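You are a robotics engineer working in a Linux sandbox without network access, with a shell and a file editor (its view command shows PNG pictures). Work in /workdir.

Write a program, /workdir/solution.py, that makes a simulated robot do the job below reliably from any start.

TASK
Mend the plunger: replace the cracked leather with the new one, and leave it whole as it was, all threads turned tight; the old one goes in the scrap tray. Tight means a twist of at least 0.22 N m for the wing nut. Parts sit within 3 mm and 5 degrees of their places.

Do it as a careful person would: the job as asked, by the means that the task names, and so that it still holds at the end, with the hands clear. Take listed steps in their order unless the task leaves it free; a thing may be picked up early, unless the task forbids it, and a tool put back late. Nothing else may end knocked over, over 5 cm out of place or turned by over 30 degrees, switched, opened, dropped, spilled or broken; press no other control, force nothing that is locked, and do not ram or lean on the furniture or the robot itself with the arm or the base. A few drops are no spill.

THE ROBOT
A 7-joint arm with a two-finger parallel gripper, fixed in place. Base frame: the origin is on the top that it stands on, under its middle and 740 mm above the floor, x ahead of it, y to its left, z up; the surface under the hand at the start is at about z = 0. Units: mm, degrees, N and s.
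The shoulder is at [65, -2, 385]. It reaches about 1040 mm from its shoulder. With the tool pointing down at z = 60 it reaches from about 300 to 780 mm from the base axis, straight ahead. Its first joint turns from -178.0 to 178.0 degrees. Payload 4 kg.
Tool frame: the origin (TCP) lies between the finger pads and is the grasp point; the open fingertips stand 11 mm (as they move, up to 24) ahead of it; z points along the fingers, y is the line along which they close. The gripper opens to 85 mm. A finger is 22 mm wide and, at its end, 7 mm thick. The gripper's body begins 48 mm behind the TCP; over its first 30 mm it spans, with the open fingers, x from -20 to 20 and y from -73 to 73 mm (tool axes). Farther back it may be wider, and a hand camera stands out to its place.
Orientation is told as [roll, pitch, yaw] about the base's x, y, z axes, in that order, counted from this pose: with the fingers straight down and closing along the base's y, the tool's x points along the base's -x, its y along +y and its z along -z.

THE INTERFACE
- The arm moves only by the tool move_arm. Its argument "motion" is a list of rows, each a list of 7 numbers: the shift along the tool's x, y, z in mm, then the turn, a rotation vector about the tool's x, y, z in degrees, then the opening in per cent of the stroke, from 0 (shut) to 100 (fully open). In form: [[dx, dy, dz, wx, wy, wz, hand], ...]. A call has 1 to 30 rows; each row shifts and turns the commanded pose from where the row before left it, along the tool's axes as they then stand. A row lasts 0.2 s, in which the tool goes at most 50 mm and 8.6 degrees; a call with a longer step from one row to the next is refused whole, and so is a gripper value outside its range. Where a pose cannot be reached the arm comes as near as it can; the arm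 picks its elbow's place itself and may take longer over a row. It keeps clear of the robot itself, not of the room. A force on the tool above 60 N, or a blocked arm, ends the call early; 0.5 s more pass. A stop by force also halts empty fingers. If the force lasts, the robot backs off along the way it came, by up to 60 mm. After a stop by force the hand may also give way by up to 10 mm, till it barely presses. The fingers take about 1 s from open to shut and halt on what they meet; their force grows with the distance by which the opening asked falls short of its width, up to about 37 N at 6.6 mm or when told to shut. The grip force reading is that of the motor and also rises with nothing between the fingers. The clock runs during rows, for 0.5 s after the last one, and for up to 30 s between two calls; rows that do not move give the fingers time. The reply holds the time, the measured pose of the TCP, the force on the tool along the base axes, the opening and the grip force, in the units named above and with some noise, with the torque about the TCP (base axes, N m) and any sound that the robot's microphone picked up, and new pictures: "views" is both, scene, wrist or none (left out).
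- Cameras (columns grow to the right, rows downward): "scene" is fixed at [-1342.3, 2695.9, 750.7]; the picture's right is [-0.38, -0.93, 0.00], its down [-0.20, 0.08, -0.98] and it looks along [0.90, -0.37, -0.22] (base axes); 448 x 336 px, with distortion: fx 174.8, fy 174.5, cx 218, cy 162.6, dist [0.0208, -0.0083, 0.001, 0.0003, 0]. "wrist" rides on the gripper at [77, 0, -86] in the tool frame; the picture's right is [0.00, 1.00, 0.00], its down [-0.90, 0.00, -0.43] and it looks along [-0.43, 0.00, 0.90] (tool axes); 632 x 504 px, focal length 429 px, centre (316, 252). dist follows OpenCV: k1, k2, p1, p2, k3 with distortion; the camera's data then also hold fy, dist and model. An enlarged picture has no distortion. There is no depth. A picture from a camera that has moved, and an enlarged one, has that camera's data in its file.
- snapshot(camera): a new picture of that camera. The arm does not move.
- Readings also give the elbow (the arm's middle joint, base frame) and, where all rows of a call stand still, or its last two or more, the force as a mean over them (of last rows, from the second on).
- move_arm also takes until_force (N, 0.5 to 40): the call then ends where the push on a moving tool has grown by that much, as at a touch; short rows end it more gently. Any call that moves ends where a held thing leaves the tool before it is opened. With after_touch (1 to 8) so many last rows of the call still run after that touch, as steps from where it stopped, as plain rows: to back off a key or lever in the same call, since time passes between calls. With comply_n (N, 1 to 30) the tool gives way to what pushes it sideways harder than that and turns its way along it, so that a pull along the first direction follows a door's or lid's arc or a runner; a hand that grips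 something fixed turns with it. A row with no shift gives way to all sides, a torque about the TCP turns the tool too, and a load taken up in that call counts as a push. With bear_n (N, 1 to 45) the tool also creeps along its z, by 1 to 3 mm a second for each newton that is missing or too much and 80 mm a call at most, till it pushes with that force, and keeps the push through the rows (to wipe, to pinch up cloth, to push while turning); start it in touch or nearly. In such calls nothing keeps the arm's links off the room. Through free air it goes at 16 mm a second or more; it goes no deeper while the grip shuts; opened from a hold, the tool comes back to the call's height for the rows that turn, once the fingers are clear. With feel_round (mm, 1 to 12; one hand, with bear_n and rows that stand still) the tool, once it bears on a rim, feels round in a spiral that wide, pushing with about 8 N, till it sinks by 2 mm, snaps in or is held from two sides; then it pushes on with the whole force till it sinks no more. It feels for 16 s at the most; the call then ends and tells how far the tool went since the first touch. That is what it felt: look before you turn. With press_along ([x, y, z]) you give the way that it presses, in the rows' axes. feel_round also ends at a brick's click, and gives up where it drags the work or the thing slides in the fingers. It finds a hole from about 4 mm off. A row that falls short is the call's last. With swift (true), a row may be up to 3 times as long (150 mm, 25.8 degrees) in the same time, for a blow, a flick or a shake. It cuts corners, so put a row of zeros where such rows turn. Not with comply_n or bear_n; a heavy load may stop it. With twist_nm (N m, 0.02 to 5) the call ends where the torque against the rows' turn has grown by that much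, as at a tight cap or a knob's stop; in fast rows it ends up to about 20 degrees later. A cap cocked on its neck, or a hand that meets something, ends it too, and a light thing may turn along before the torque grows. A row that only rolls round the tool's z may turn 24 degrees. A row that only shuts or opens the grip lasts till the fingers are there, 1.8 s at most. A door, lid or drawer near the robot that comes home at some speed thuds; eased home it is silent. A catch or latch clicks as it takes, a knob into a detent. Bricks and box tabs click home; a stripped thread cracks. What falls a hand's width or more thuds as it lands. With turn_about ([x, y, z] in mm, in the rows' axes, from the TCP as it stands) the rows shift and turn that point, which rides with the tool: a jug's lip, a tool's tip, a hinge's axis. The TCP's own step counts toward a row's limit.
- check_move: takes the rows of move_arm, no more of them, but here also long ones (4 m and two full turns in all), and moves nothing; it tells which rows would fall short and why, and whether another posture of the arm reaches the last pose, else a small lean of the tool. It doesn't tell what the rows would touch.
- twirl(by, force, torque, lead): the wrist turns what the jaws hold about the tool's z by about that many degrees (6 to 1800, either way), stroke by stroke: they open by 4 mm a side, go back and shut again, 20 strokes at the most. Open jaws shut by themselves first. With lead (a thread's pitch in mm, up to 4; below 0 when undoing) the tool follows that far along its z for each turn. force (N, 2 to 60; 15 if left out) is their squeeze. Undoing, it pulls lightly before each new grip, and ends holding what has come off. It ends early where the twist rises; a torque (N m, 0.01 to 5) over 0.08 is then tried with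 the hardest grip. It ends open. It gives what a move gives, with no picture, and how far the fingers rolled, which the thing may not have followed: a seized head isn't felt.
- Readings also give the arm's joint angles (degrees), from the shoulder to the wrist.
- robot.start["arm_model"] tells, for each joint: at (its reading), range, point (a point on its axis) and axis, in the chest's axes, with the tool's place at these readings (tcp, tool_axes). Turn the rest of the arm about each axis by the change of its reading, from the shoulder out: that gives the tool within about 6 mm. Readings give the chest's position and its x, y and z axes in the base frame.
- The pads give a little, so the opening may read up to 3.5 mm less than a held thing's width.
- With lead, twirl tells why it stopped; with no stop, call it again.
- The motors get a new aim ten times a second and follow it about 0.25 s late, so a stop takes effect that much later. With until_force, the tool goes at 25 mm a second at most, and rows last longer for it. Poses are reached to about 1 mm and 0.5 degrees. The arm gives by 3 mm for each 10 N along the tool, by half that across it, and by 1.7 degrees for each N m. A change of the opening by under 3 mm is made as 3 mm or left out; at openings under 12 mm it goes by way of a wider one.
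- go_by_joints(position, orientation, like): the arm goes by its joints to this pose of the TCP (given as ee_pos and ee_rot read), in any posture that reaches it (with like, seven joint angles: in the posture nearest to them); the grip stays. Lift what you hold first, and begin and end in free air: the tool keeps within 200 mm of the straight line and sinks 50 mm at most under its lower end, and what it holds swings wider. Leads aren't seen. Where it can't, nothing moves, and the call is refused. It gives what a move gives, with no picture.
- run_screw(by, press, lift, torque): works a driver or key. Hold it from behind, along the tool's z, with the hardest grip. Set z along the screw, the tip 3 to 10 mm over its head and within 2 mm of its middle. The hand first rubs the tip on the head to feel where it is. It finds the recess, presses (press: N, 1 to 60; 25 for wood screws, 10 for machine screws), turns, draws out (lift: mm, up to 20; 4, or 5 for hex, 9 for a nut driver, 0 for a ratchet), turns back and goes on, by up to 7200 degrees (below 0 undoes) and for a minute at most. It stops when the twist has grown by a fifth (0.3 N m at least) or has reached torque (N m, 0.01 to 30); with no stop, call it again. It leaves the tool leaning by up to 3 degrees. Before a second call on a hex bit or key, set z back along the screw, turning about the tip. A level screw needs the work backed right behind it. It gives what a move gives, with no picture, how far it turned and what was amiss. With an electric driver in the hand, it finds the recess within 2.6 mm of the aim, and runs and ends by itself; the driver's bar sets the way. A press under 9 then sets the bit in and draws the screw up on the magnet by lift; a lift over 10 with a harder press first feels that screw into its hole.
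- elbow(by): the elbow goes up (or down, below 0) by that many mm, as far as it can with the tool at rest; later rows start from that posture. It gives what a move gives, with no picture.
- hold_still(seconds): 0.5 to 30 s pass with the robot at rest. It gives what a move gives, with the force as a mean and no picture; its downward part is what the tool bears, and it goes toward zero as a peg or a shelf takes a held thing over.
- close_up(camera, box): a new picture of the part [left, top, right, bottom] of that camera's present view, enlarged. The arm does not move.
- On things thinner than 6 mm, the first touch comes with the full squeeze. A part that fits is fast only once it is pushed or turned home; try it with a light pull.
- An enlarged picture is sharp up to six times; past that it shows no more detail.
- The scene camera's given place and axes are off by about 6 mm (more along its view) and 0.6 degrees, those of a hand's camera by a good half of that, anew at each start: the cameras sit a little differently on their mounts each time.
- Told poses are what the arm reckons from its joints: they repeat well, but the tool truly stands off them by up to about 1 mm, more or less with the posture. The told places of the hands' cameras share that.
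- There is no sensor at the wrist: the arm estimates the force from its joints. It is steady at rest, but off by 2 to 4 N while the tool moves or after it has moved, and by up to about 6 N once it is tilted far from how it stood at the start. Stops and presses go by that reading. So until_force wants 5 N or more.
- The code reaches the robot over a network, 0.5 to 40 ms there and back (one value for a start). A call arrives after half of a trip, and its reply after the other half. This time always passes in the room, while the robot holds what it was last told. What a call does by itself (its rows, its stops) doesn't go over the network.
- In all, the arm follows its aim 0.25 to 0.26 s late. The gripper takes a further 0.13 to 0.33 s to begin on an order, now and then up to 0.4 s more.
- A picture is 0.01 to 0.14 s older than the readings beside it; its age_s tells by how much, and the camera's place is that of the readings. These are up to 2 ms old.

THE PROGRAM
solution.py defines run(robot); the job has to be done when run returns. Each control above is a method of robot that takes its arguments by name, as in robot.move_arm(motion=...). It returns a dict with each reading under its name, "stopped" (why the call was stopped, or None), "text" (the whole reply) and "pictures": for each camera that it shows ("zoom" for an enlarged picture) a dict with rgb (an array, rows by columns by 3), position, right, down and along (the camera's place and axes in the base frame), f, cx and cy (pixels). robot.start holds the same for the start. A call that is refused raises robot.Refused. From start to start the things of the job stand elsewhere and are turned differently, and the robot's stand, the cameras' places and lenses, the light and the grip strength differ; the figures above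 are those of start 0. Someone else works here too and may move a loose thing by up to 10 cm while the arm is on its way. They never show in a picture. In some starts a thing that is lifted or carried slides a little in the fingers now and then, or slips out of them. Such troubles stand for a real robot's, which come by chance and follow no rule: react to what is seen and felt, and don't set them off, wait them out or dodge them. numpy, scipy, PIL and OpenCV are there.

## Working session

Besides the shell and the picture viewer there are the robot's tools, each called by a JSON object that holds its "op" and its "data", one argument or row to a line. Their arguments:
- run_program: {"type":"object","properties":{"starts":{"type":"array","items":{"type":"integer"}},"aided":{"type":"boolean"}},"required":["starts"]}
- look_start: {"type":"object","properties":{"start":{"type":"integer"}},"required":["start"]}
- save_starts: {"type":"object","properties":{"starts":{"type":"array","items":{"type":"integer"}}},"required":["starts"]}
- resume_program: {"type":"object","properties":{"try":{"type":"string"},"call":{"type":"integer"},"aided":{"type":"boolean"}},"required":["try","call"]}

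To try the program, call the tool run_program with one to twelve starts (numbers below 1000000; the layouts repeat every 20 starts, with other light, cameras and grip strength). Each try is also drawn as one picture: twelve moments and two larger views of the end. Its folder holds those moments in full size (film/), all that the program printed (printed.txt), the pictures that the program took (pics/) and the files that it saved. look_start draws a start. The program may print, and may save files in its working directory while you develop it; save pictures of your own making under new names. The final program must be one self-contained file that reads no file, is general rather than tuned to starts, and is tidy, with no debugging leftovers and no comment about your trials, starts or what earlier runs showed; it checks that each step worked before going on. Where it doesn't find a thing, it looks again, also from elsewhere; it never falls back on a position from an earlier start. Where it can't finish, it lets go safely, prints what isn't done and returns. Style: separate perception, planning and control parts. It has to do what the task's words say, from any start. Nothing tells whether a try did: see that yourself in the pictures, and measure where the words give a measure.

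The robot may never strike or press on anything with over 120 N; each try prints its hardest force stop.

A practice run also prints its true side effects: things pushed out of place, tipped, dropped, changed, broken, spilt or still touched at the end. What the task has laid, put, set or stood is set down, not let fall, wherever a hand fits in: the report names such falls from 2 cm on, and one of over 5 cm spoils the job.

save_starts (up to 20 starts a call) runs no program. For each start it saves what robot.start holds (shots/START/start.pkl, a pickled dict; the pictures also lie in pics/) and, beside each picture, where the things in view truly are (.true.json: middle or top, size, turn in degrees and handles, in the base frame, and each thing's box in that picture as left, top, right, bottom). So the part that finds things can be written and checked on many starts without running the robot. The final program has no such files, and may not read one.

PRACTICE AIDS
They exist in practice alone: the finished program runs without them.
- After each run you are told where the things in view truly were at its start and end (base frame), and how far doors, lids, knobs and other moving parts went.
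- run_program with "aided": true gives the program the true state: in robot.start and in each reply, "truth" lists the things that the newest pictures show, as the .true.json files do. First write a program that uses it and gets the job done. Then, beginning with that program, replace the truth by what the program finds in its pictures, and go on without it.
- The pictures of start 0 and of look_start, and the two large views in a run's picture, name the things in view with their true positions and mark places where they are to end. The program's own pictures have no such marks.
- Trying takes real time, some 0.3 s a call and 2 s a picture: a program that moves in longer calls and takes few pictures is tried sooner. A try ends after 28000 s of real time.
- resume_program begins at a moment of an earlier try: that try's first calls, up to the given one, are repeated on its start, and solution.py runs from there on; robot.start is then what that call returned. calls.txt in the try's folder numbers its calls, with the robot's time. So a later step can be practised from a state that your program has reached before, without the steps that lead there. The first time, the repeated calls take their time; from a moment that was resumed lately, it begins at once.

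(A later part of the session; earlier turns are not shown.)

```bash
cd /workdir/dev; cat p3_plan.py p4_ctl.py
```

```text
# ======================================================================== planning

class Kinematics:
    """The arm's joints, from the model that the robot gives of itself."""

    def __init__(self, start):
        model = start['arm_model']
        chest = pose_of(start['chest position'])
        chest[:3, :3] = np.transpose(start['chest axes'])
        self.zero, self.limits = np.array(model['at']), np.array(model['range'])
        self.points = placed(chest, np.array(model['point']))
        self.axes = np.array(model['axis']) @ chest[:3, :3].T
        self.axes /= np.linalg.norm(self.axes, axis=1)[:, None]
        tool = pose_of(model['tcp'])
        tool[:3, :3] = Rotation.from_matrix(np.transpose(model['tool_axes'])).as_matrix()
        self.tool = chest @ tool

    def forward(self, joints):
        """The tool's pose, and a point on each joint's axis with that axis."""
        turns = Rotation.from_rotvec(self.axes * np.radians(joints - self.zero)[:, None])
        link, points, axes = np.eye(4), [], []
        for point, axis, turn in zip(self.points, self.axes, turns.as_matrix()):
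            points.append(link[:3, :3] @ point + link[:3, 3])
            axes.append(link[:3, :3] @ axis)
            step = np.eye(4)
            step[:3, :3], step[:3, 3] = turn, point - turn @ point
            link = link @ step
        return link @ self.tool, np.array(points), np.array(axes)

    def solve(self, pose):
        """Joint angles for the pose with the elbow up and the wrist unflipped, or None."""
        for bend in (50, -30):
            joints = np.array([bearing(pose[:3, 3]), 30, 0, 90, 0, bend, swing_of(pose)])
            for _ in range(40):
                tool, points, axes = self.forward(joints)
                turn = Rotation.from_matrix(pose[:3, :3] @ tool[:3, :3].T).as_rotvec()
                error = np.r_[(pose[:3, 3] - tool[:3, 3]) / 300, turn]
                if np.linalg.norm(error) < 1e-3:
                    if abs(joints[4]) < 110:
                        return joints
                    break
                slopes = np.vstack([np.cross(axes, tool[:3, 3] - points).T / 300, axes.T])
                slopes[:, 2] *= .15
                step = np.degrees(slopes.T @ np.linalg.solve(slopes @ slopes.T + 1e-4 * np.eye(6), error))
                step[2] *= .15
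                joints = np.clip(joints + step * min(1, 20 / abs(step).max()),
                                 self.limits[:, 0] + 5, self.limits[:, 1] - 5)
        return None

    def slack(self, joints):
        """Degrees left to the nearest joint limit."""
        return np.minimum(joints - self.limits[:, 0], self.limits[:, 1] - joints).min()


def swing_of(pose):
    """The tool's yaw, counted from the one that puts the camera on the far side."""
    return wrapped(tool_angles(pose)[2] - bearing(pose[:3, 3]) - 180)


def yaw_at(position, swing):
    return bearing(position) + 180 + swing


def glide(start, goal):
    """Poses from start to goal that go round the robot's base and never wind up the wrist."""
    def polar(pose):
        x, y, z = pose[:3, 3]
        return np.r_[np.hypot(x, y), bearing((x, y)), z, tool_angles(pose)[:2], swing_of(pose)]

    first, last = polar(start), polar(goal)
    count = int(max(np.linalg.norm(goal[:3, 3] - start[:3, 3]) / 30,
                    np.linalg.norm((last - first)[3:] + (0, 0, last[1] - first[1])) / 7)) + 1
    return [tool_pose(radius * heading(around) + z * UP, around + 180 + swing, lean, roll)
            for radius, around, z, roll, lean, swing in np.linspace(first, last, count + 1)[1:]]


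def grasp_pose(part, pose, yaw, lean):
    back, up = part.grip
    return tool_pose(pose[:3, 3] + back * heading(yaw) + up * UP, yaw, lean)


def placing_pose(hold, position, yaw):
    """The tool pose that has the held part upright at the position."""
    tool = tool_pose((0, 0, 0), yaw)
    axis = (tool @ hold)[:3, 2]
    turn = np.cross(axis, UP)
    turn *= tilt_of(tool @ hold) / max(np.linalg.norm(turn), 1e-9)
    tool = twist_pose(np.r_[0, 0, 0, turn]) @ tool
    return shifted(tool, position - (tool @ hold)[:3, 3])


def viewing_pose(target, distance, yaw, lean, dip):
    """The tool pose whose camera has the target dip degrees under the line of the fingers."""
    ray = np.array([-np.sin(np.radians(dip)), 0, np.cos(np.radians(dip))])
    tool = tool_pose((0, 0, 0), yaw, lean)
    return shifted(tool, target - placed(tool, (CAMERA_IN_TOOL + distance * ray)[None])[0])


def hand_spheres(gap):
    """Centres and radii of balls that cover the hand, in the tool's frame."""
    tip, side = finger_reach(gap), gap / 2
    groups = [(lattice((-7, 7), (-side - 4, side + 4), (tip - 4, tip - 14, tip - 24)), 4),
              (lattice((0,), (-side - 12, side + 12), (tip - 38,)), 13),
              (lattice((0,), (-side - 14, side + 14), (-42,)), 18),
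              (lattice((0,), (-50, 0, 50), (-68,)), 23),
              (lattice((0,), (0,), range(-115, -290, -40)), 50),
              (lattice((45, 85), (-15, 15), (-105,)), 27)]
    return (np.vstack([centres for centres, _ in groups]),
            np.concatenate([np.full(len(centres), radius) for centres, radius in groups]))


class Planner:
    """Knows what stands on the bench, and picks poses and routes that keep clear of it."""

    CELL = 10.
    CELLS = lattice(np.arange(-300, 1110, CELL), np.arange(-800, 1010, CELL), (0,))

    def __init__(self, kinematics):
        self.kinematics = kinematics
        self.obstacles = {}
        self.occupied = None

    def note(self, name, points):
        if points is None:
            self.obstacles.pop(name, None)
        else:
            self.obstacles[name] = cKDTree(points)

    def note_leaflet(self, pose):
        wedge = lattice(np.linspace(-215, 215, 36), np.linspace(-100, 100, 21), range(0, 275, 10))
        under = (wedge[:, 2] <= 1.76 * (wedge[:, 1] + 102)) & (wedge[:, 2] <= 6 * (104 - wedge[:, 1]))
        self.note('leaflet', placed(pose, wedge[under]))

    def note_plunger(self, pose):
        self.note('stand', placed(pose, np.vstack(
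            [rectangle(*PLATE_HALF, PLATE_TOP, 10)] + [rectangle(32, 26, z, 10) for z in (25, 50)])))
        self.note('stack', placed(pose, np.vstack(
            [circle(26, z, 12) for z in range(65, 170, 10)] + [circle(5, STUD_TIP, 4)])))

    def note_tray(self, pose):
        self.note('tray', placed(pose, rectangle(*TRAY_HALF, TRAY_HEIGHT, 6)))

    def map_bench(self, views):
        """Whatever was not seen as bare bench, and is nothing known, counts as a low obstacle."""
        bare = np.zeros(len(self.CELLS), bool)
        for view in views:
            mask = cv2.erode(view.mask('bench').astype(np.uint8), np.ones((5, 5))) > 0
            bare |= view.lookup(mask, self.CELLS)
        self.occupied = cKDTree(self.CELLS[~bare])
        known = cKDTree(np.vstack([tree.data for tree in self.obstacles.values()]) * (1, 1, 0))
        clutter = self.CELLS[~bare & (known.query(self.CELLS, distance_upper_bound=50)[0] > 48)]
        self.note('clutter', raised(np.eye(4), 20)[:3, 3] + clutter)

    def room(self, poses, gap, load=None, ignore=()):
        """The least distance of the hand, and of its load's points, from the obstacles."""
        centres, radii = hand_spheres(gap)
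        if load is not None:
            centres, radii = np.vstack([centres, load]), np.r_[radii, np.zeros(len(load))]
        points = placed(np.array(poses), centres)
        gaps = [(tree.query(points, distance_upper_bound=150)[0] - radii).min()
                for name, tree in self.obstacles.items() if name not in ignore]
        return min(gaps + [100.])

    def ranked(self, options, gap, load=None, ignore=(), least=2.):
        """Of (poses, cost) options, the pose lists that are clear and in reach, best first."""
        scored = []
        for poses, cost in options:
            room = self.room(poses, gap, load, ignore)
            if room >= least:
                scored.append((cost + 2 * max(25 - room, 0), poses))
        ranking = []
        for cost, poses in sorted(scored, key=lambda option: option[0]):
            if len(ranking) >= 4 and cost > sorted(rank for rank, _ in ranking)[3]:
                break
            solutions = [self.kinematics.solve(pose) for pose in poses]
            if all(joints is not None for joints in solutions):
                slack = min(self.kinematics.slack(joints) for joints in solutions)
                ranking.append((cost + max(20 - slack, 0), poses))
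        return [poses for _, poses in sorted(ranking, key=lambda option: option[0])]

    def routes(self, start, goal, gap, load=None):
        """Clear routes from start to goal, the lowest first."""
        wanted = min(20, self.room([start], gap, load) - 1, self.room([goal], gap, load) - 1)
        top = max(start[2, 3], goal[2, 3])
        plans = [[start, goal]]
        for z in [top] + [z for z in (120, 170, 220, 270, 330, 400) if z > top + 15]:
            plans.append([start, raised(start, z - start[2, 3]), raised(goal, z - goal[2, 3]), goal])
        for plan in plans:
            route = [pose for a, b in zip(plan, plan[1:]) if not np.allclose(a, b)
                     for pose in glide(a, b)] or [goal]
            if self.room(route, gap, load) >= wanted:
                yield route

    def parking_spots(self, near):
        """Bare spots of the bench with room for the hand, the handiest first."""
        reach = np.hypot(self.CELLS[:, 0], self.CELLS[:, 1])
        spots = self.CELLS[(reach > 380) & (reach < 720)]
        room = self.occupied.query(spots)[0]
        for name, tree in self.obstacles.items():
            distance = cKDTree(tree.data * (1, 1, 0)).query(spots)[0]
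            room = np.minimum(room, distance - (40 if name == 'leaflet' else 0))
        cost = np.linalg.norm(spots[:, :2] - near[:2], axis=1) + 4 * np.maximum(85 - room, 0)
        return spots[np.argsort(cost)][room[np.argsort(cost)] > 50]


# ========================================================================= control

STROKE = 85.


class Dropped(Exception):
    """The part is no longer between the fingers."""


class Arm:
    """Moves the tool through poses. Every move starts from the measured pose."""

    def __init__(self, robot):
        self.robot, self.reading = robot, robot.start
        self.opening = self.gap

    @property
    def pose(self):
        roll, lean, yaw = self.reading['ee_rot']
        return tool_pose(self.reading['ee_pos'], yaw, lean, roll)

    @property
    def gap(self):
        return self.reading['finger_gap']

    @property
    def twist(self):
        """The torque on the tool about the vertical."""
        return self.reading['moment'][2]

    def rows(self, poses, step=35., turn=8.):
        rows, here = [], self.pose
        for pose in poses:
            move = twist_of(inverse(here) @ pose)
            count = int(max(np.linalg.norm(move[:3]) / step, np.linalg.norm(move[3:]) / turn)) + 1
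            for share in np.arange(1, count + 1) / count:
                rows.append(twist_of(inverse(twist_pose(move * (share - 1 / count)))
                                     @ twist_pose(move * share)))
            here = pose
        return rows

    def run(self, rows, **options):
        """Run the rows; returns whether something stopped them."""
        hand = float(np.clip(100 * self.opening / STROKE, 0, 100))
        motion = [[*map(float, row), hand] for row in rows]
        for first in range(0, len(motion), 30):
            self.reading = self.robot.move_arm(motion=motion[first:first + 30], **options)
            reason = self.reading['stopped']
            if reason and 'held thing' in reason:
                raise Dropped(reason)
            if reason:
                return True
        return False

    def follow(self, poses, step=35., turn=8.):
        if self.run(self.rows(poses, step, turn)):
            raise Trouble('the arm met something: ' + self.reading['stopped'])

    def can_follow(self, poses):
        rows = self.rows(poses[len(poses) % 2 == 0::2] if len(poses) > 28 else poses, 500, 90)
        try:
            reply = self.robot.check_move(motion=[[*map(float, row), 100.] for row in rows])
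        except self.robot.Refused:
            return False
        return 'fall short' not in reply['text']

    def off(self, pose):
        """The tool's distance and angle from the pose."""
        move = twist_of(inverse(self.pose) @ pose)
        return np.linalg.norm(move[:3]), np.linalg.norm(move[3:])

    def settle(self, pose, within=.4):
        for _ in range(3):
            if max(self.off(pose)) < within:
                return
            self.follow([pose], step=15)

    def approach(self, pose, force=7.):
        """Go gently toward the pose; returns whether a touch ended the move."""
        return self.run(self.rows([pose], step=5), until_force=force)

    def grip(self, opening):
        self.opening = opening
        self.run([np.zeros(6)] * 2)

    def roll(self, angle, rise=0., rate=20., **options):
        """Turn the upright tool about its own axis, anticlockwise from above."""
        count = int(abs(angle) / rate) + 1
        return self.run([np.array([0, 0, -rise, 0, 0, -angle]) / count] * count, **options)

    def press_down(self, rows, force, **options):
        down = [float(x) for x in -UP @ self.pose[:3, :3]]
        self.run(rows, bear_n=force, press_along=down, **options)

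    def jump(self, pose, joints):
        """Go by the joints, in free air, to the pose in the posture nearest to these."""
        try:
            self.reading = self.robot.go_by_joints(
                position=pose[:3, 3].tolist(), orientation=tool_angles(pose).tolist(),
                like=joints.tolist())
        except self.robot.Refused:
            return False
        return True

    def raise_elbow(self):
        self.reading = self.robot.elbow(by=250)

    def picture(self):
        return self.robot.snapshot(camera='wrist')['pictures']['wrist']
```

```bash
cd /workdir/dev; cat p5_job.py; cat p9_dev.py
```

```text
# ========================================================================= the job

PITCH = 1.5
NUT_LOOSE = 152.
NUT_SWING_GAP = 59.
TIGHT = .9
SAFE_HEIGHT = 450.
SWINGS = range(-150, 151, 15)


class Job:
    def __init__(self, robot):
        self.arm = Arm(robot)
        self.kinematics = Kinematics(robot.start)
        self.planner = Planner(self.kinematics)
        self.bench = self.mount = self.plunger = self.tray = None
        self.places = {}
        self.stack = [OLD_LEATHER, RING, CAGE, NUT]
        self.held = self.hold = None
        self.swing = 0.

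    # ------------------------------------------------------------ getting about

    @property
    def load(self):
        return None if self.held is None else placed(self.hold, self.held.body)

    def look(self):
        view = View(self.arm.picture(), self.arm.pose, self.arm.gap, self.bench, self.mount)
        return view

    def travel(self, goal):
        """Go to the goal by a clear route; returns whether there was one."""
        for route in self.planner.routes(self.arm.pose, goal, self.arm.gap, self.load):
            if self.arm.can_follow(route):
                self.arm.follow(route)
                if self.arm.reading['elbow'][2] < 560:
                    self.arm.raise_elbow()
                self.arm.settle(goal, within=2)
                return max(self.arm.off(goal)) < 3
        return False

    def straighten(self, always=False):
        """Bring a flipped or wound-up wrist back to the plain posture, high over the bench."""
        joints = self.arm.reading['joint angles']
        if always or abs(joints[4]) > 85:
            around = bearing(self.arm.pose[:3, 3])
            home = tool_pose(520 * heading(around) + SAFE_HEIGHT * UP, around + 180)
            self.arm.follow([raised(self.arm.pose, 0)] + glide(
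                raised(self.arm.pose, max(330 - self.arm.pose[2, 3], 0)),
                tool_pose(home[:3, 3], tool_angles(self.arm.pose)[2]) if always else home))
            self.arm.jump(home, self.kinematics.solve(home))

    def reach(self, options, what, gap=None, ignore=()):
        """Go to the first pose of the best option that works; returns that option's poses."""
        gap = self.arm.gap if gap is None else gap
        ranking = self.planner.ranked(options, gap, self.load, ignore)[:4]
        for again in (False, True):
            if again and ranking:
                self.straighten(always=True)
            for poses in ranking:
                if self.travel(poses[0]) and (len(poses) == 1 or self.arm.can_follow(poses[1:])):
                    return poses
        raise Trouble(f'no clear way to {what}')

    def look_at(self, target, distance=300., avoid=None):
        dip = 25 if self.held is None else 8
        swing, lean = swing_of(self.arm.pose), tool_angles(self.arm.pose)[1]
        options = [([viewing_pose(target, distance, yaw_at(target, s), tilt, dip)],
                    abs(s - swing) / 10 + abs(s) / 15 + abs(tilt - lean) / 5)
                   for s in SWINGS[::2] for tilt in (5, 22, 38)
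                   if avoid is None or abs(s - avoid) > 45]
        self.reach(options, 'a viewpoint')
        return self.look()

    # ------------------------------------------------------------ finding things

    def sweep(self, arounds, lean):
        """Pictures from high up, along an arc round the robot."""
        shots = []
        for around in arounds:
            tool = tool_pose((0, 0, 0), around + 180, lean)
            camera = 590 * heading(around) + 640 * UP
            goal = shifted(tool, camera - placed(tool, CAMERA_IN_TOOL[None])[0])
            if shots or not self.arm.jump(goal, self.kinematics.solve(goal)):
                self.arm.follow(glide(self.arm.pose, goal))
            shots.append((self.arm.picture(), self.arm.pose, self.arm.gap))
        return shots

    def survey(self):
        """Find the plunger, the tray, the new leather and what is in the way."""
        self.arm.opening = STROKE
        self.arm.follow([raised(self.arm.pose, max(SAFE_HEIGHT + 30 - self.arm.pose[2, 3], 0))])
        shots = []
        for arounds, lean in (((70, 45, 20, -5, -30), 26), ((-30, 0, 30, 60, 90), 45),
                              ((120, 95, 60, 30, 0, -30, -60, -90), 12)):
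            shots += self.sweep(arounds, lean)
            self.bench = bench_colour([picture for picture, _, _ in shots])
            views = [View(*shot, self.bench) for shot in shots]
            found = [best_of(search([view], shape) for view in views)
                     for shape in (PLUNGER, TRAY, NEW_LEATHER.standing)]
            if all(score > .75 for _, score in found):
                break
        else:
            raise Trouble('the plunger, the tray or the new leather is not to be seen')
        self.plunger, self.tray, leather = (pose for pose, _ in found)
        leaflet = find_leaflet(views)
        if leaflet is not None:
            self.planner.note_leaflet(leaflet)
        self.planner.note_plunger(self.plunger)
        self.planner.note_tray(self.tray)
        self.remember(NEW_LEATHER, leather)
        self.planner.map_bench(views)

    def measure_plunger(self):
        """Look at the plunger from all round, to fix its axis and the camera's mount."""
        def over(z, swing, lean=0):
            return tool_pose(axis + z * UP, yaw_at(axis, swing), lean)

        axis = self.plunger[:3, 3]
        options = [([over(300, swing, 20)] + [over(170, swing + s) for s in range(-110, 111, 55)],
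                    abs(swing) / 3) for swing in range(-45, 46, 15)]
        self.swing = swing_of(self.reach(options, 'the plunger', ignore=('stack',))[0])
        views = [self.look()]
        for stations in (((215, 100), (250, 0), (215, -100), (205, 0)), ((240, 50), (240, -50))):
            for z, swing in stations:
                self.arm.follow(glide(self.arm.pose, over(z, self.swing + swing)))
                self.arm.run([np.zeros(6)] * 2)
                views.append(self.look())
            result = calibrate(views, self.plunger)
            if result is not None:
                self.mount, self.plunger = result
                self.planner.note_plunger(self.plunger)
                return
        raise Trouble('the plunger cannot be measured')

    def remember(self, part, pose):
        self.places[part] = pose
        self.planner.note(part.name, None if pose is None else placed(pose, part.body))

    def find(self, part, near):
        """Look for a part on the bench, first round where it was, then farther afield."""
        self.remember(part, None)
        for view in self.views_round(near):
            pose, score = search([view], part.standing)
            if score > .7:
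                pose, fit = settle_part(view, part, pose, 4)
                if fit > .45:
                    self.remember(part, pose)
                    return
        raise Trouble(f'the {part.name} is not to be found')

    def views_round(self, spot):
        spot = spot * (1, 1, 0)
        targets = [(spot, 330), (spot, 520)]
        targets += [(spot + 250 * heading(angle), 520) for angle in range(0, 360, 60)]
        for target, distance in targets:
            try:
                yield self.look_at(target, distance)
            except Trouble:
                continue

    def find_tray(self):
        for view in self.views_round(self.tray[:3, 3]):
            pose, score = search([view], TRAY)
            if score > .85:
                self.tray = pose
                self.planner.note_tray(pose)
                return view
        raise Trouble('the scrap tray is not to be found')

    # ------------------------------------------------------------ holding parts

    def close_on(self, part, pose):
        """Grip the part that is at this pose between the open fingers."""
        self.arm.grip(part.squeeze)
        self.held, self.hold = part, inverse(self.arm.pose) @ pose
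        self.hold[1, 3] = 0
        self.check_gap()

    def check_gap(self):
        width = 2 * self.held.radius
        if not width - (8 if self.held.soft else 3) < self.arm.gap < width + 3:
            raise Dropped('the fingers are not on it')

    def check_hold(self):
        """See how the part sits in the fingers; returns its pose."""
        self.check_gap()
        hold, fit = part_in_hand(self.look(), self.held, self.hold, self.arm.gap)
        slide = twist_of(inverse(self.hold) @ hold)
        if fit > .4 and (np.linalg.norm(slide[:3]) > 2 or np.linalg.norm(slide[3:]) > 3.5):
            self.hold = hold
        return self.arm.pose @ self.hold

    def let_go(self, clear_height):
        """Open the fingers and go straight up."""
        part, self.held = self.held, None
        self.arm.grip(2 * part.span + 11)
        self.arm.follow([raised(self.arm.pose, clear_height - self.arm.pose[2, 3])], step=15)

    def grasp_options(self, part, pose, hover, yaw):
        if part is NUT:
            yaws = [bearing(pose[:3, 0]) + half for half in (0, 180)]
        else:
            yaws = [yaw_at(pose[:3, 3], swing) for swing in SWINGS] + [yaw] * (yaw is not None)
        options = []
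        for grasp_yaw, lean in itertools.product(yaws, part.leans):
            grasp = grasp_pose(part, pose, grasp_yaw, lean)
            cost = abs(swing_of(grasp)) / 8 + lean - part.leans[0] - 10 * (grasp_yaw == yaw)
            options.append(([raised(grasp, hover - grasp[2, 3]), grasp], cost))
        return options

    def take_off_stud(self, part):
        self.straighten()
        gap = 2 * part.radius + 18
        self.arm.opening = gap
        pose = raised(self.plunger, part.seat)
        options = self.grasp_options(part, pose, 205, None)
        _, grasp = self.reach(options, f'the {part.name}', gap, ignore=('stack',))
        self.arm.settle(raised(grasp, 205 - grasp[2, 3]), within=1)
        self.lower_empty(grasp)
        self.close_on(part, pose)
        self.lift_off_stud()

    def lift_off_stud(self):
        height = STUD_TIP + 22 - (self.arm.pose @ self.hold)[2, 3]
        self.stack.remove(self.held)
        self.arm.follow([raised(self.arm.pose, height)], step=8)
        self.check_hold()

    def lower_empty(self, grasp):
        for _ in range(3):
            if not self.arm.approach(grasp) or self.arm.off(grasp)[0] < 2:
                return self.arm.settle(grasp, within=.6)
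        raise Trouble('the open fingers met something on the way down')

    def pick_up(self, part):
        """Take a part from the bench, looking again at each step on the way."""
        self.straighten()
        gap = 2 * part.span + (11 if part is NUT else 22)
        for _ in range(5):
            self.arm.opening = gap
            pose = self.places[part]
            options = self.grasp_options(part, pose, 95, self.yaws.get(part))
            hover, grasp = self.reach(options, f'the {part.name}', gap, ignore=(part.name,))
            seen, fit = settle_part(self.look(), part, pose, 14)
            if fit < .45:
                self.find(part, pose[:3, 3])
                continue
            self.remember(part, seen)
            turn = wrapped(bearing(seen[:3, 0]) - bearing(pose[:3, 0]), 180) * (part is NUT)
            if np.linalg.norm(seen[:2, 3] - pose[:2, 3]) > 8 or abs(turn) > 20:
                continue
            _, lean, yaw = tool_angles(grasp)
            grasp = grasp_pose(part, raised(seen, -seen[2, 3]), yaw + turn, lean)
            self.arm.follow([raised(grasp, 45)], step=15)
            self.lower_empty(grasp)
            last, fit = settle_part(self.look(), part, seen, 4)
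            if fit > .4 and np.linalg.norm(last[:2, 3] - seen[:2, 3]) < 2.5:
                self.close_on(part, last)
                self.remember(part, None)
                self.arm.follow([raised(self.arm.pose, 55)], step=12)
                self.check_hold()
                return
            self.arm.follow([hover], step=15)
        raise Trouble(f'the {part.name} cannot be picked up')

    def placing_options(self, position, hover, yaw=None):
        yaws = [yaw_at(position, swing) for swing in SWINGS] + [yaw] * (yaw is not None)
        options = []
        for place_yaw in yaws:
            pose = placing_pose(self.hold, position, place_yaw)
            cost = abs(swing_of(pose)) / 8 - 10 * (place_yaw == yaw)
            options.append(([raised(pose, hover - position[2]), pose], cost))
        return options

    def lower_onto(self, position):
        """Lower the held part till it touches; returns its pose."""
        yaw = tool_angles(self.arm.pose)[2]
        self.check_hold()
        self.arm.follow([placing_pose(self.hold, position + 28 * UP, yaw)], step=15)
        for _ in range(3):
            self.arm.approach(placing_pose(self.hold, position - 4 * UP, yaw))
            pose = self.check_hold()
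            if pose[2, 3] < position[2] + 2.5:
                break
        return pose

    def park(self):
        """Stand the held part on a free spot of the bench."""
        part, yaw = self.held, tool_angles(self.arm.pose)[2]
        for _ in range(4):
            spots = self.planner.parking_spots(self.plunger[:3, 3])
            options = [(poses, cost + rank) for rank, spot in enumerate(spots[:200:20])
                       for poses, cost in self.placing_options(spot, 70, yaw)[::-3]]
            _, down = self.reach(options, 'a free spot', 2 * part.span + 11)
            pose = self.lower_onto((down @ self.hold)[:3, 3])
            if pose[2, 3] < 2.5:
                self.yaws[part] = tool_angles(self.arm.pose)[2]
                self.let_go(95)
                self.remember(part, raised(pose, -pose[2, 3]))
                return
            self.arm.follow([raised(self.arm.pose, 60)], step=15)
            self.planner.note(f'something at {pose[:2, 3]}', placed(pose, part.body))
        raise Trouble(f'no spot takes the {part.name}')

    def scrap(self):
        """Set the held leather down in the tray."""
        part = self.held
        self.find_tray()
        middle = self.tray[:3, 3] + TRAY_FLOOR * UP
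        self.reach(self.placing_options(middle, 60), 'the tray', 2 * part.span + 11)
        pose = self.lower_onto(middle)
        if pose[2, 3] > TRAY_FLOOR + 3:
            raise Trouble('the leather does not reach the floor of the tray')
        self.let_go(110)
        self.remember(part, pose)

    # ------------------------------------------------------------ on the stud

    def slide_on(self, rest):
        """Slide the held part down the stud to the height rest."""
        part, axis = self.held, self.plunger[:3, 3]
        if part is NUT:
            start = placing_pose(self.hold, axis + rest * UP, yaw_at(axis, self.swing + 90))
            options = [([raised(start, STUD_TIP + 20 - rest), start], 0)]
        else:
            options = self.placing_options(axis + rest * UP, STUD_TIP + 20, self.yaws.get(part))
        hover, _ = self.reach(options, 'the stud', ignore=('stack', 'stand'))
        yaw = tool_angles(hover)[2]
        for _ in range(3):
            self.check_hold()
            self.arm.settle(placing_pose(self.hold, axis + (STUD_TIP + 5) * UP, yaw), within=.3)
            if self.work_down(rest):
                self.stack.append(part)
                return
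            pose = self.arm.pose @ self.hold
            self.arm.follow([raised(self.arm.pose, STUD_TIP + 12 - pose[2, 3])], step=8)
        raise Trouble(f'the {part.name} does not go onto the stud')

    def work_down(self, rest):
        """Lower the part, feeling round and twisting where it catches; returns if it is home."""
        for attempt in range(6):
            self.arm.approach(raised(self.arm.pose, rest - 3 - (self.arm.pose @ self.hold)[2, 3]))
            pose = self.check_hold()
            if pose[2, 3] < rest + (1.5 if self.held is NUT else 4):
                return True
            if pose[2, 3] > STUD_TIP - 3 or attempt % 2:
                self.arm.press_down([np.zeros(6)] * 5, 6, feel_round=4 if pose[2, 3] > 150 else 2)
            else:
                centre = pose_of(pose[:3, 3])
                turns = [centre @ pose_of(rpy=(0, 0, angle)) @ inverse(centre) @ self.arm.pose
                         for angle in (10, -10, 0)]
                self.arm.press_down(self.arm.rows(turns, turn=4), 8)
        return False

    def see_nut(self, height):
        for attempt in range(3):
            heights = height + np.arange(-2, 2.1, 2) * (1 + attempt)
            pose, fit = part_on_stud(self.look(), NUT, self.plunger, heights)
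            if fit > .4:
                return pose
            self.arm.roll(-20 * np.sign(swing_of(self.arm.pose)))
        raise Trouble('the wing nut is not to be seen on the stud')

    def grip_nut(self, nut, way):
        """Take the nut across its hub, as far back as the wrist's stroke allows.

        way is 1 to undo and -1 to screw down. Returns how far the wrist can then turn."""
        axis = self.plunger[:3, 3]
        end = yaw_at(axis, self.swing + 90 * way)
        stroke = (way * (end - bearing(nut[:3, 0])) - 30) % 180 + 30
        grasp = tool_pose(axis + (nut[2, 3] + NUT.grip[1]) * UP, end - way * stroke)
        turn = swing_of(grasp) - swing_of(self.arm.pose)
        if abs(turn) > 8:
            self.arm.roll(turn)
        if self.arm.pose[2, 3] > grasp[2, 3] + 4:
            self.arm.settle(raised(grasp, self.arm.pose[2, 3] - grasp[2, 3]), within=1)
            self.lower_empty(grasp)
        self.arm.settle(grasp, within=.6)
        self.close_on(NUT, nut)
        return stroke

    def swing_back(self, way):
        self.held = None
        self.arm.grip(NUT_SWING_GAP)
        self.arm.roll(self.swing - 90 * way - swing_of(self.arm.pose), rate=23)

    def unscrew_nut(self):
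        """Undo the nut in half turns till a light pull lifts it."""
        self.arm.grip(NUT_SWING_GAP)
        nut = self.see_nut(NUT.seat)
        for _ in range(30):
            stroke = self.grip_nut(nut, 1)
            rise = PITCH * stroke / 360
            self.arm.roll(stroke, rise, rate=15 if nut[2, 3] < NUT.seat + 1 else 20)
            height = nut[2, 3] + rise
            if height > NUT_LOOSE - PITCH / 2:
                before = self.arm.pose
                if not self.arm.approach(raised(before, 5)) and self.check_hold()[2, 3] > height + 3:
                    return self.lift_off_stud()
                self.arm.follow([before])
            self.swing_back(1)
            nut = self.see_nut(height)
        raise Trouble('the wing nut does not come off')

    def screw_down_nut(self):
        """Screw down the nut that the hand holds on the stud's end, and tighten it."""
        height, stroke = NUT_LOOSE, 180
        for _ in range(30):
            drop = PITCH * stroke / 360
            seating = height - drop < NUT.seat + .7
            met = self.arm.roll(-stroke, -drop, rate=8 if seating else 18, twist_nm=.45)
            if met and seating and self.tighten():
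                return
            self.swing_back(-1)
            nut = self.see_nut(height - drop / 2)
            height = nut[2, 3]
            stroke = self.grip_nut(nut, -1)
        raise Trouble('the wing nut does not screw down')

    def tighten(self):
        """Turn on in small steps; returns whether the nut came to hold the full twist."""
        while swing_of(self.arm.pose) > self.swing - 125:
            if self.arm.twist > TIGHT:
                return True
            self.arm.roll(-5, rate=3)
        return False

    # ------------------------------------------------------------ the steps

    def steps(self):
        self.yaws = {}
        yield 'find the things', self.survey
        yield 'measure the plunger', self.measure_plunger
        yield 'unscrew the wing nut', lambda: (self.unscrew_nut(), self.park())
        for part in (CAGE, RING):
            yield f'take off the {part.name}', lambda: (self.take_off_stud(part), self.park())
        yield 'scrap the cracked leather', lambda: (self.take_off_stud(OLD_LEATHER), self.scrap())
        for part in (NEW_LEATHER, RING, CAGE):
            yield f'put on the {part.name}', lambda: (
                self.pick_up(part), self.slide_on(part.seat), self.let_go(205))
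        yield 'screw on the wing nut', lambda: (
            self.pick_up(NUT), self.slide_on(NUT_LOOSE), self.screw_down_nut(), self.let_go(260))


def run(robot):
    job = Job(robot)
    for name, step in job.steps():
        step()


# ---- dev logging
import time as _time, traceback as _tb, pickle as _pk
np.set_printoptions(precision=2, suppress=True, linewidth=220)
_LOG = open('log.txt', 'w', buffering=1)
_S = dict(depth=0, job=None, truth={}, shots=[])
def _log(*a):
    j = _S['job']
    print('%6.1f' % (j.arm.reading['t'] if j else 0), '  ' * _S['depth'] + ' '.join(map(str, a)), file=_LOG)
def _fmt(x):
    if isinstance(x, np.ndarray) and x.shape == (4, 4):
        return 'P(%s tilt %.1f yaw %.0f)' % (x[:3, 3], tilt_of(x), bearing(x[:3, 0]))
    if isinstance(x, (float, np.floating)): return '%.2f' % x
    if isinstance(x, Part): return x.name
    if isinstance(x, tuple) and len(x) < 4: return '(' + ', '.join(map(_fmt, x)) + ')'
    if isinstance(x, (list, View, Shape)): return '.'
    return str(x)[:60]
def _truth(part):
    t = _S['truth'].get(part.name)
    return '' if t is None else 'TRUE %s z0 %s yaw %s tilt %s' % (t['centre'][:2], t['foot_top_z'][0], t['yaw'], t['tilt'])
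def _state():
    r = _S['job'].arm.reading
    return '%s %s F%s Mz %s gap %s/%.0f J%s' % (r['ee_pos'], r['ee_rot'], r['ft_force'], r['moment'][2], r['finger_gap'], r['gripper_force'], [round(x) for x in r['joint angles']])
def _wrap_method(cls, name, state=False):
    f = getattr(cls, name, None)
    if f is None: return
    def g(self, *a, **k):
        if not state: _log('>', name, *map(_fmt, a))
        _S['depth'] += 1
        try: r = f(self, *a, **k)
        except Exception as e:
            _log('!!', name, repr(e)); raise
        finally: _S['depth'] -= 1
        if state: _log(name, *map(_fmt, a), k or '', '->', _fmt(r), _state())
        return r
    setattr(cls, name, g)
def _wrap_function(name):
    f = globals().get(name)
    if f is None: return
    def g(*a, **k):
        t = _time.process_time(); r = f(*a, **k); extra = ''
        if name == 'part_in_hand':
            extra = 'slide %s world %s' % (twist_of(r[0] @ inverse(a[2]))[[4]].round(1).tolist() + (r[0][:3, 3] - a[2][:3, 3]).round(1).tolist(), _fmt(a[0].tool @ r[0]))
        if name == 'calibrate' and r: extra = twist_of(r[0])
        part = [x for x in a if isinstance(x, Part)]
        _log('=', name, '#%d' % len(_S['shots']), *map(_fmt, part), _fmt(r), extra, *map(_truth, part), '%.1fs' % (_time.process_time() - t))
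        return r
    globals()[name] = g
for _n in [n for n, v in vars(Job).items() if callable(v) and n not in ('__init__', 'steps', 'look', 'check_gap', 'check_hold', 'views_round', 'grasp_options', 'placing_options', 'remember', 'travel', 'close_on', 'swing_back', 'see_nut', 'grip_nut')]: _wrap_method(Job, _n)
for _n in ('travel',): _wrap_method(Job, _n, True)
for _n in ('approach', 'press_down', 'roll', 'jump', 'grip', 'raise_elbow'): _wrap_method(Arm, _n, True)
for _n in ('calibrate', 'settle_part', 'part_on_stud', 'part_in_hand', 'find_leaflet', 'find_part'): _wrap_function(_n)
_init = Job.__init__
def _i(self, robot):
    _init(self, robot); _S['job'] = self
Job.__init__ = _i
def _picture(self):
    r = self.robot.snapshot(camera='wrist'); t = r.get('truth') or []
    _S['truth'] = {x['name']: x for x in t}; j = _S['job']
    _S['shots'].append(dict(t=self.reading['t'], tool=self.pose, gap=self.gap, truth=_S['truth'], held=j.held and j.held.name, hold=j.hold, position=r['pictures']['wrist']['position']))
    return r['pictures']['wrist']
Arm.picture = _picture
_arun = Arm.run
def _r(self, rows, **o):
    try: return _arun(self, rows, **o)
    finally:
        ex = [x for x in self.reading['text'].split('\n') if x.split(':')[0] not in ('t','ee_pos','ee_rot','ft_force','moment','finger_gap','gripper_force','elbow','chest position','chest axes','pictures','truth','joint angles','mean force') and not x.startswith('joints allow')]
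        if ex: _log('~', ' | '.join(ex)[:230])
Arm.run = _r
_run = run
def run(robot):
    try: _run(robot); print('END', _S['job'].arm.reading['t'])
    except Exception as e:
        open('tb.txt','w').write(_tb.format_exc()); print('EXC', repr(e)[:200])
    j = _S['job']
    _pk.dump(dict(shots=_S['shots'], bench=j.bench, mount=j.mount, plunger=j.plunger), open('shots.pkl', 'wb'))
```

```bash
cd /workdir; cat dev/r.py dev/x2.py dev/x3.py dev/u7.py dev/u5.py dev/ins.py dev/mont.py; ls runs | tail -30; ls runs/017_start0; ls shots | head -30; cat start0/pics/000_wrist.json | head -c 600
```

```text
import sys,glob,pickle,json;sys.path.insert(0,'/workdir/dev')
from data import *
exec(''.join(open(f).read() for f in sorted(glob.glob('/workdir/dev/p[0-5]_*.py'))))
np.set_printoptions(precision=2,suppress=True,linewidth=200)
PARTS={p.name:p for p in (NUT,CAGE,RING,OLD_LEATHER,NEW_LEATHER)}
class Run:
    def __init__(s,d):
        s.d=d=glob.glob('/workdir/runs/'+d)[0];s.__dict__.update(pickle.load(open(d+'/shots.pkl','rb')))
        s.files=[f for f in sorted(glob.glob(d+'/pics/*wrist.png')+glob.glob(d+'/pics/*zoom.png')) if not f.endswith('000_wrist.png')]
    def shot(s,n): return s.shots[n-1]
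    def view(s,n):
        h=s.shots[n-1];p=load(s.files[n-1]);assert np.allclose(p['position'],h['position'],atol=.2),(p['position'],h['position'])
        return View(p,h['tool'],h['gap'],s.bench,s.mount)
def draw(v,sh,pose,out=600,size=None,label=''):
    pts,_=sh.edges(pose,v.camera[:3,3]);X=placed(pose,pts);uv=v.project(X);c=(uv.min(0)+uv.max(0))/2;size=size or int(max(np.ptp(uv,axis=0))*1.25)+10;k=out/size
    im=cv2.warpAffine(np.ascontiguousarray(v._rgb[:,:,::-1]),np.array([[k,0,out/2-k*c[0]],[0,k,out/2-k*c[1]]]),(out,out),flags=cv2.INTER_CUBIC)
    im=(255*(im/255.)**.7).astype(np.uint8)
    for q,s in zip((uv-c)*k+out/2,v.lookup(v.free,X)): cv2.circle(im,tuple((q*16).round().astype(int)),20,(0,0,255) if s else (255,0,0),-1,cv2.LINE_AA,4)
    cv2.putText(im,str(label),(4,16),0,.55,(0,255,255),1)
    return im
def tile(ims,cols,out='/workdir/dev/m.png'):
    ims=list(ims)
    while len(ims)%cols: ims.append(np.zeros_like(ims[0]))
    cv2.imwrite(out,np.vstack([np.hstack(ims[i:i+cols]) for i in range(0,len(ims),cols)]))

def _run(robot):
    job = Job(robot); job.yaws = {}; arm = job.arm
    rng = np.random.default_rng(int(abs(robot.start['ee_pos'][0] * 10 + robot.start['pictures']['wrist']['rgb'].sum())))
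    job.survey(); job.measure_plunger()
    def toss():
        part = job.held
        spot = job.planner.parking_spots(job.plunger[:3, 3])[0]
        poses = job.reach(job.placing_options(spot, rng.uniform(90, 170)), 'x')
        r, l, y = tool_angles(arm.pose)
        lean = l + (rng.uniform(-80, -50) if part.soft else rng.uniform(10, 50))
        arm.follow(glide(arm.pose, tool_pose(arm.pose[:3, 3], y, lean)))
        job.held = None; arm.grip(85); arm.reading = robot.hold_still(seconds=1.5)
        job.look_at(spot, 450)
        t = _S['truth'].get(part.name)
        if t is None: return _log('LOST', part.name)
        c = np.array(t['centre']); _log('FELL', part.name, t, 'from', spot, 'lean', lean - l, 'shot', len(_S['shots']))
        job.remember(part, pose_of(c * (1, 1, 0)))
        s0 = swing_of(arm.pose)
        for ds, tilt in ((-50, 5), (50, 5), (0, 30)):
            opts = [([viewing_pose(c, 230, yaw_at(c, s), tilt, 25)], abs(s - s0 - ds)) for s in range(-120, 121, 15)]
            try: job.reach(opts, 'v'); job.look(); _log('VIEW', part.name, len(_S['shots']))
            except Trouble: pass
    try: job.unscrew_nut(); toss()
    except Dropped: _log('slipped'); return
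    for part in (CAGE, RING, OLD_LEATHER):
        job.take_off_stud(part); toss()
    job.pick_up(NEW_LEATHER); toss()

def _run(robot):
    job = Job(robot); arm = job.arm; K = job.kinematics
    print(robot.start['arm_model']['range'])
    job.survey()
    spots = job.planner.parking_spots(np.array([560., 0, 0]))
    print(spots[:3])
    arm.grip(45)
    for lean in (45, 68, 75, 82, -40, -47, -54):
        opts = []
        for spot in spots[:400:25]:
            for s in SWINGS:
                low = tool_pose(spot + 10 * UP, yaw_at(spot, s), lean)
                j = K.solve(low) if job.planner.room([low], 45, ignore=('clutter',)) > 40 else None
                if j is not None and j[5] > 20: opts.append(([raised(low, 70), low], -job.planner.room([low], 45) - K.slack(j)))
        try: _, low = job.reach(opts, 'x', ignore=('clutter',))
        except Trouble as e: print(lean, len(opts), e); continue
        arm.run([np.zeros(6)] * 3)
        hit = arm.approach(raised(low, -6), force=6)
        c, r = hand_spheres(45); z = placed(arm.pose, c)[:, 2] - r
        print(lean, 'swing %.0f' % swing_of(low), hit, arm.reading['ee_pos'], 'model lowest %.1f' % z.min(), c[z.argmin()], arm.reading['joint angles'], arm.reading['ft_force'], arm.reading['moment'])
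        arm.follow([raised(arm.pose, 120)])
from u5 import *
import time,re
ims=[]
for d in sys.argv[1:]:
    R=Run(d);L=open(R.d+'/log.txt').read()
    for m in re.finditer(r"FELL (\w+ \w+) .* shot (\d+)",L):
        name=m[1];n=int(m[2]);P=PARTS[name];t=R.shot(n)['truth'][name];c=np.array(t['centre'])
        sp=spots_of(R.view(n),P);d=np.linalg.norm(sp[:,:2]-c[:2],axis=1) if len(sp) else np.array([999])
        vs=[int(x) for x in re.findall('VIEW '+name+r' (\d+)',L)]
        vs=[R.view(k) for k in (vs if len(vs)>1 else vs+[n])]
        t0=time.time();pose,fit=fallen_part(vs,P,c*(1,1,0)+(6,-6,15))
        if pose is None: print(R.d[-7:],name,'none');continue
        print(R.d[-7:],name,'spots',len(sp),'off %.0f'%d.min(),'| fit %.2f'%fit,'like %.2f'%likeness(vs,P.shape,pose[None])[0],'err',P.centre(pose)-c,'tilt %.0f'%tilt_of(pose),t['tilt'],'low %.1f'%P.lowest(pose),'%.1fs'%(time.time()-t0))
        ims.append(draw(vs[0],P.shape,pose,300))
tile(ims,6)
from r import *
def crop(v,c,half=40,out=400,label=''):
    u=v.project(np.array(c,float));k=out/(2*half*v.focal/np.linalg.norm(v.camera[:3,3]-c))
    im=cv2.warpAffine(np.ascontiguousarray(v._rgb[:,:,::-1]),np.array([[k,0,out/2-k*u[0]],[0,k,out/2-k*u[1]]]),(out,out),flags=cv2.INTER_CUBIC)
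    im=(255*(im/255.)**.7).astype(np.uint8);cv2.putText(im,str(label),(4,16),0,.5,(0,255,255),1);return im
if __name__=='__main__':
  ims=[]
  for s,name,ns in ((12,'wing nut',(28,29,30)),(14,'wing nut',(30,31,32)),(14,'brass ring',(40,41,42)),(17,'brass ring',(35,36,37)),(12,'brass ring',(38,)),(15,'cracked leather',(40,41)),(14,'valve cage',(37,))):
    R=Run(f'020_start{s}')
    for n in ns:
        t=R.shot(n)['truth'][name];ims.append(crop(R.view(n),t['centre'],45 if 'leather' in name else 36,300,f"{s} {n} tilt {t['tilt']}"))
  tile(ims,6)
import sys,re,glob
for d in sorted(glob.glob('/workdir/runs/'+sys.argv[1])):
    out=[];on=False
    for l in open(d+'/log.txt'):
        if '> slide_on' in l: on=True;out.append('\n  ')
        elif '> let_go' in l or '> screw_down' in l or '!!' in l: on=False
        if not on: continue
        m=re.search(r'part_in_hand #\d+ (\w+ \w+).*world P\(\[(.*?)\].*z0 ([-\d.]+).*tilt (\d+)',l)
        if m: out.append((m[1][:5]+' ' if out[-1]=='\n  ' else '')+'z%d/t%s '%(float(m[3]),m[4]))
        if 'press_down' in l: out.append(('feel' if 'feel_round' in l else 'twist')+'@%s '%l.split()[0])
    print(d.split('/')[-1],''.join(out).replace('\n  ',' | '))
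import sys,cv2,numpy as np
out=sys.argv[1];cols=int(sys.argv[2]);fs=sys.argv[3:]
ims=[]
for f in fs:
    i=cv2.imread(f); i=cv2.resize(i,(632,504)) if i.shape[:2]!=(504,632) else i
    cv2.putText(i,'/'.join(f.split('/')[-3:]),(4,14),0,.45,(0,255,255),1);ims.append(i)
while len(ims)%cols: ims.append(np.zeros_like(ims[0]))
cv2.imwrite(out,np.vstack([np.hstack(ims[i:i+cols]) for i in range(0,len(ims),cols)]))
013_start14
013_start15
013_start16
013_start17
013_start18
013_start19
014_start9
015_start9
016_start9
017_start0
017_start1
017_start2
017_start3
017_start4
017_start5
017_start6
017_start7
017_start8
017_start9
018_start2
019_start5
020_start10
020_start11
020_start12
020_start13
020_start14
020_start15
020_start16
020_start17
021_start0
calls.txt
film
film.png
log.txt
pics
printed.txt
shots.pkl
solution.py
0
1
10
11
12
13
14
15
16
17
18
19
2
3
4
5
6
7
8
9
{"position": [87.7, 412.6, 489.8], "right": [0.0013, 1.0, 0.0004], "down": [0.9016, -0.0013, 0.4324], "along": [0.4324, -0.0002, -0.9016], "f": 429.3, "cx": 316.0, "cy": 252.0, "age_s": 0.098}
```

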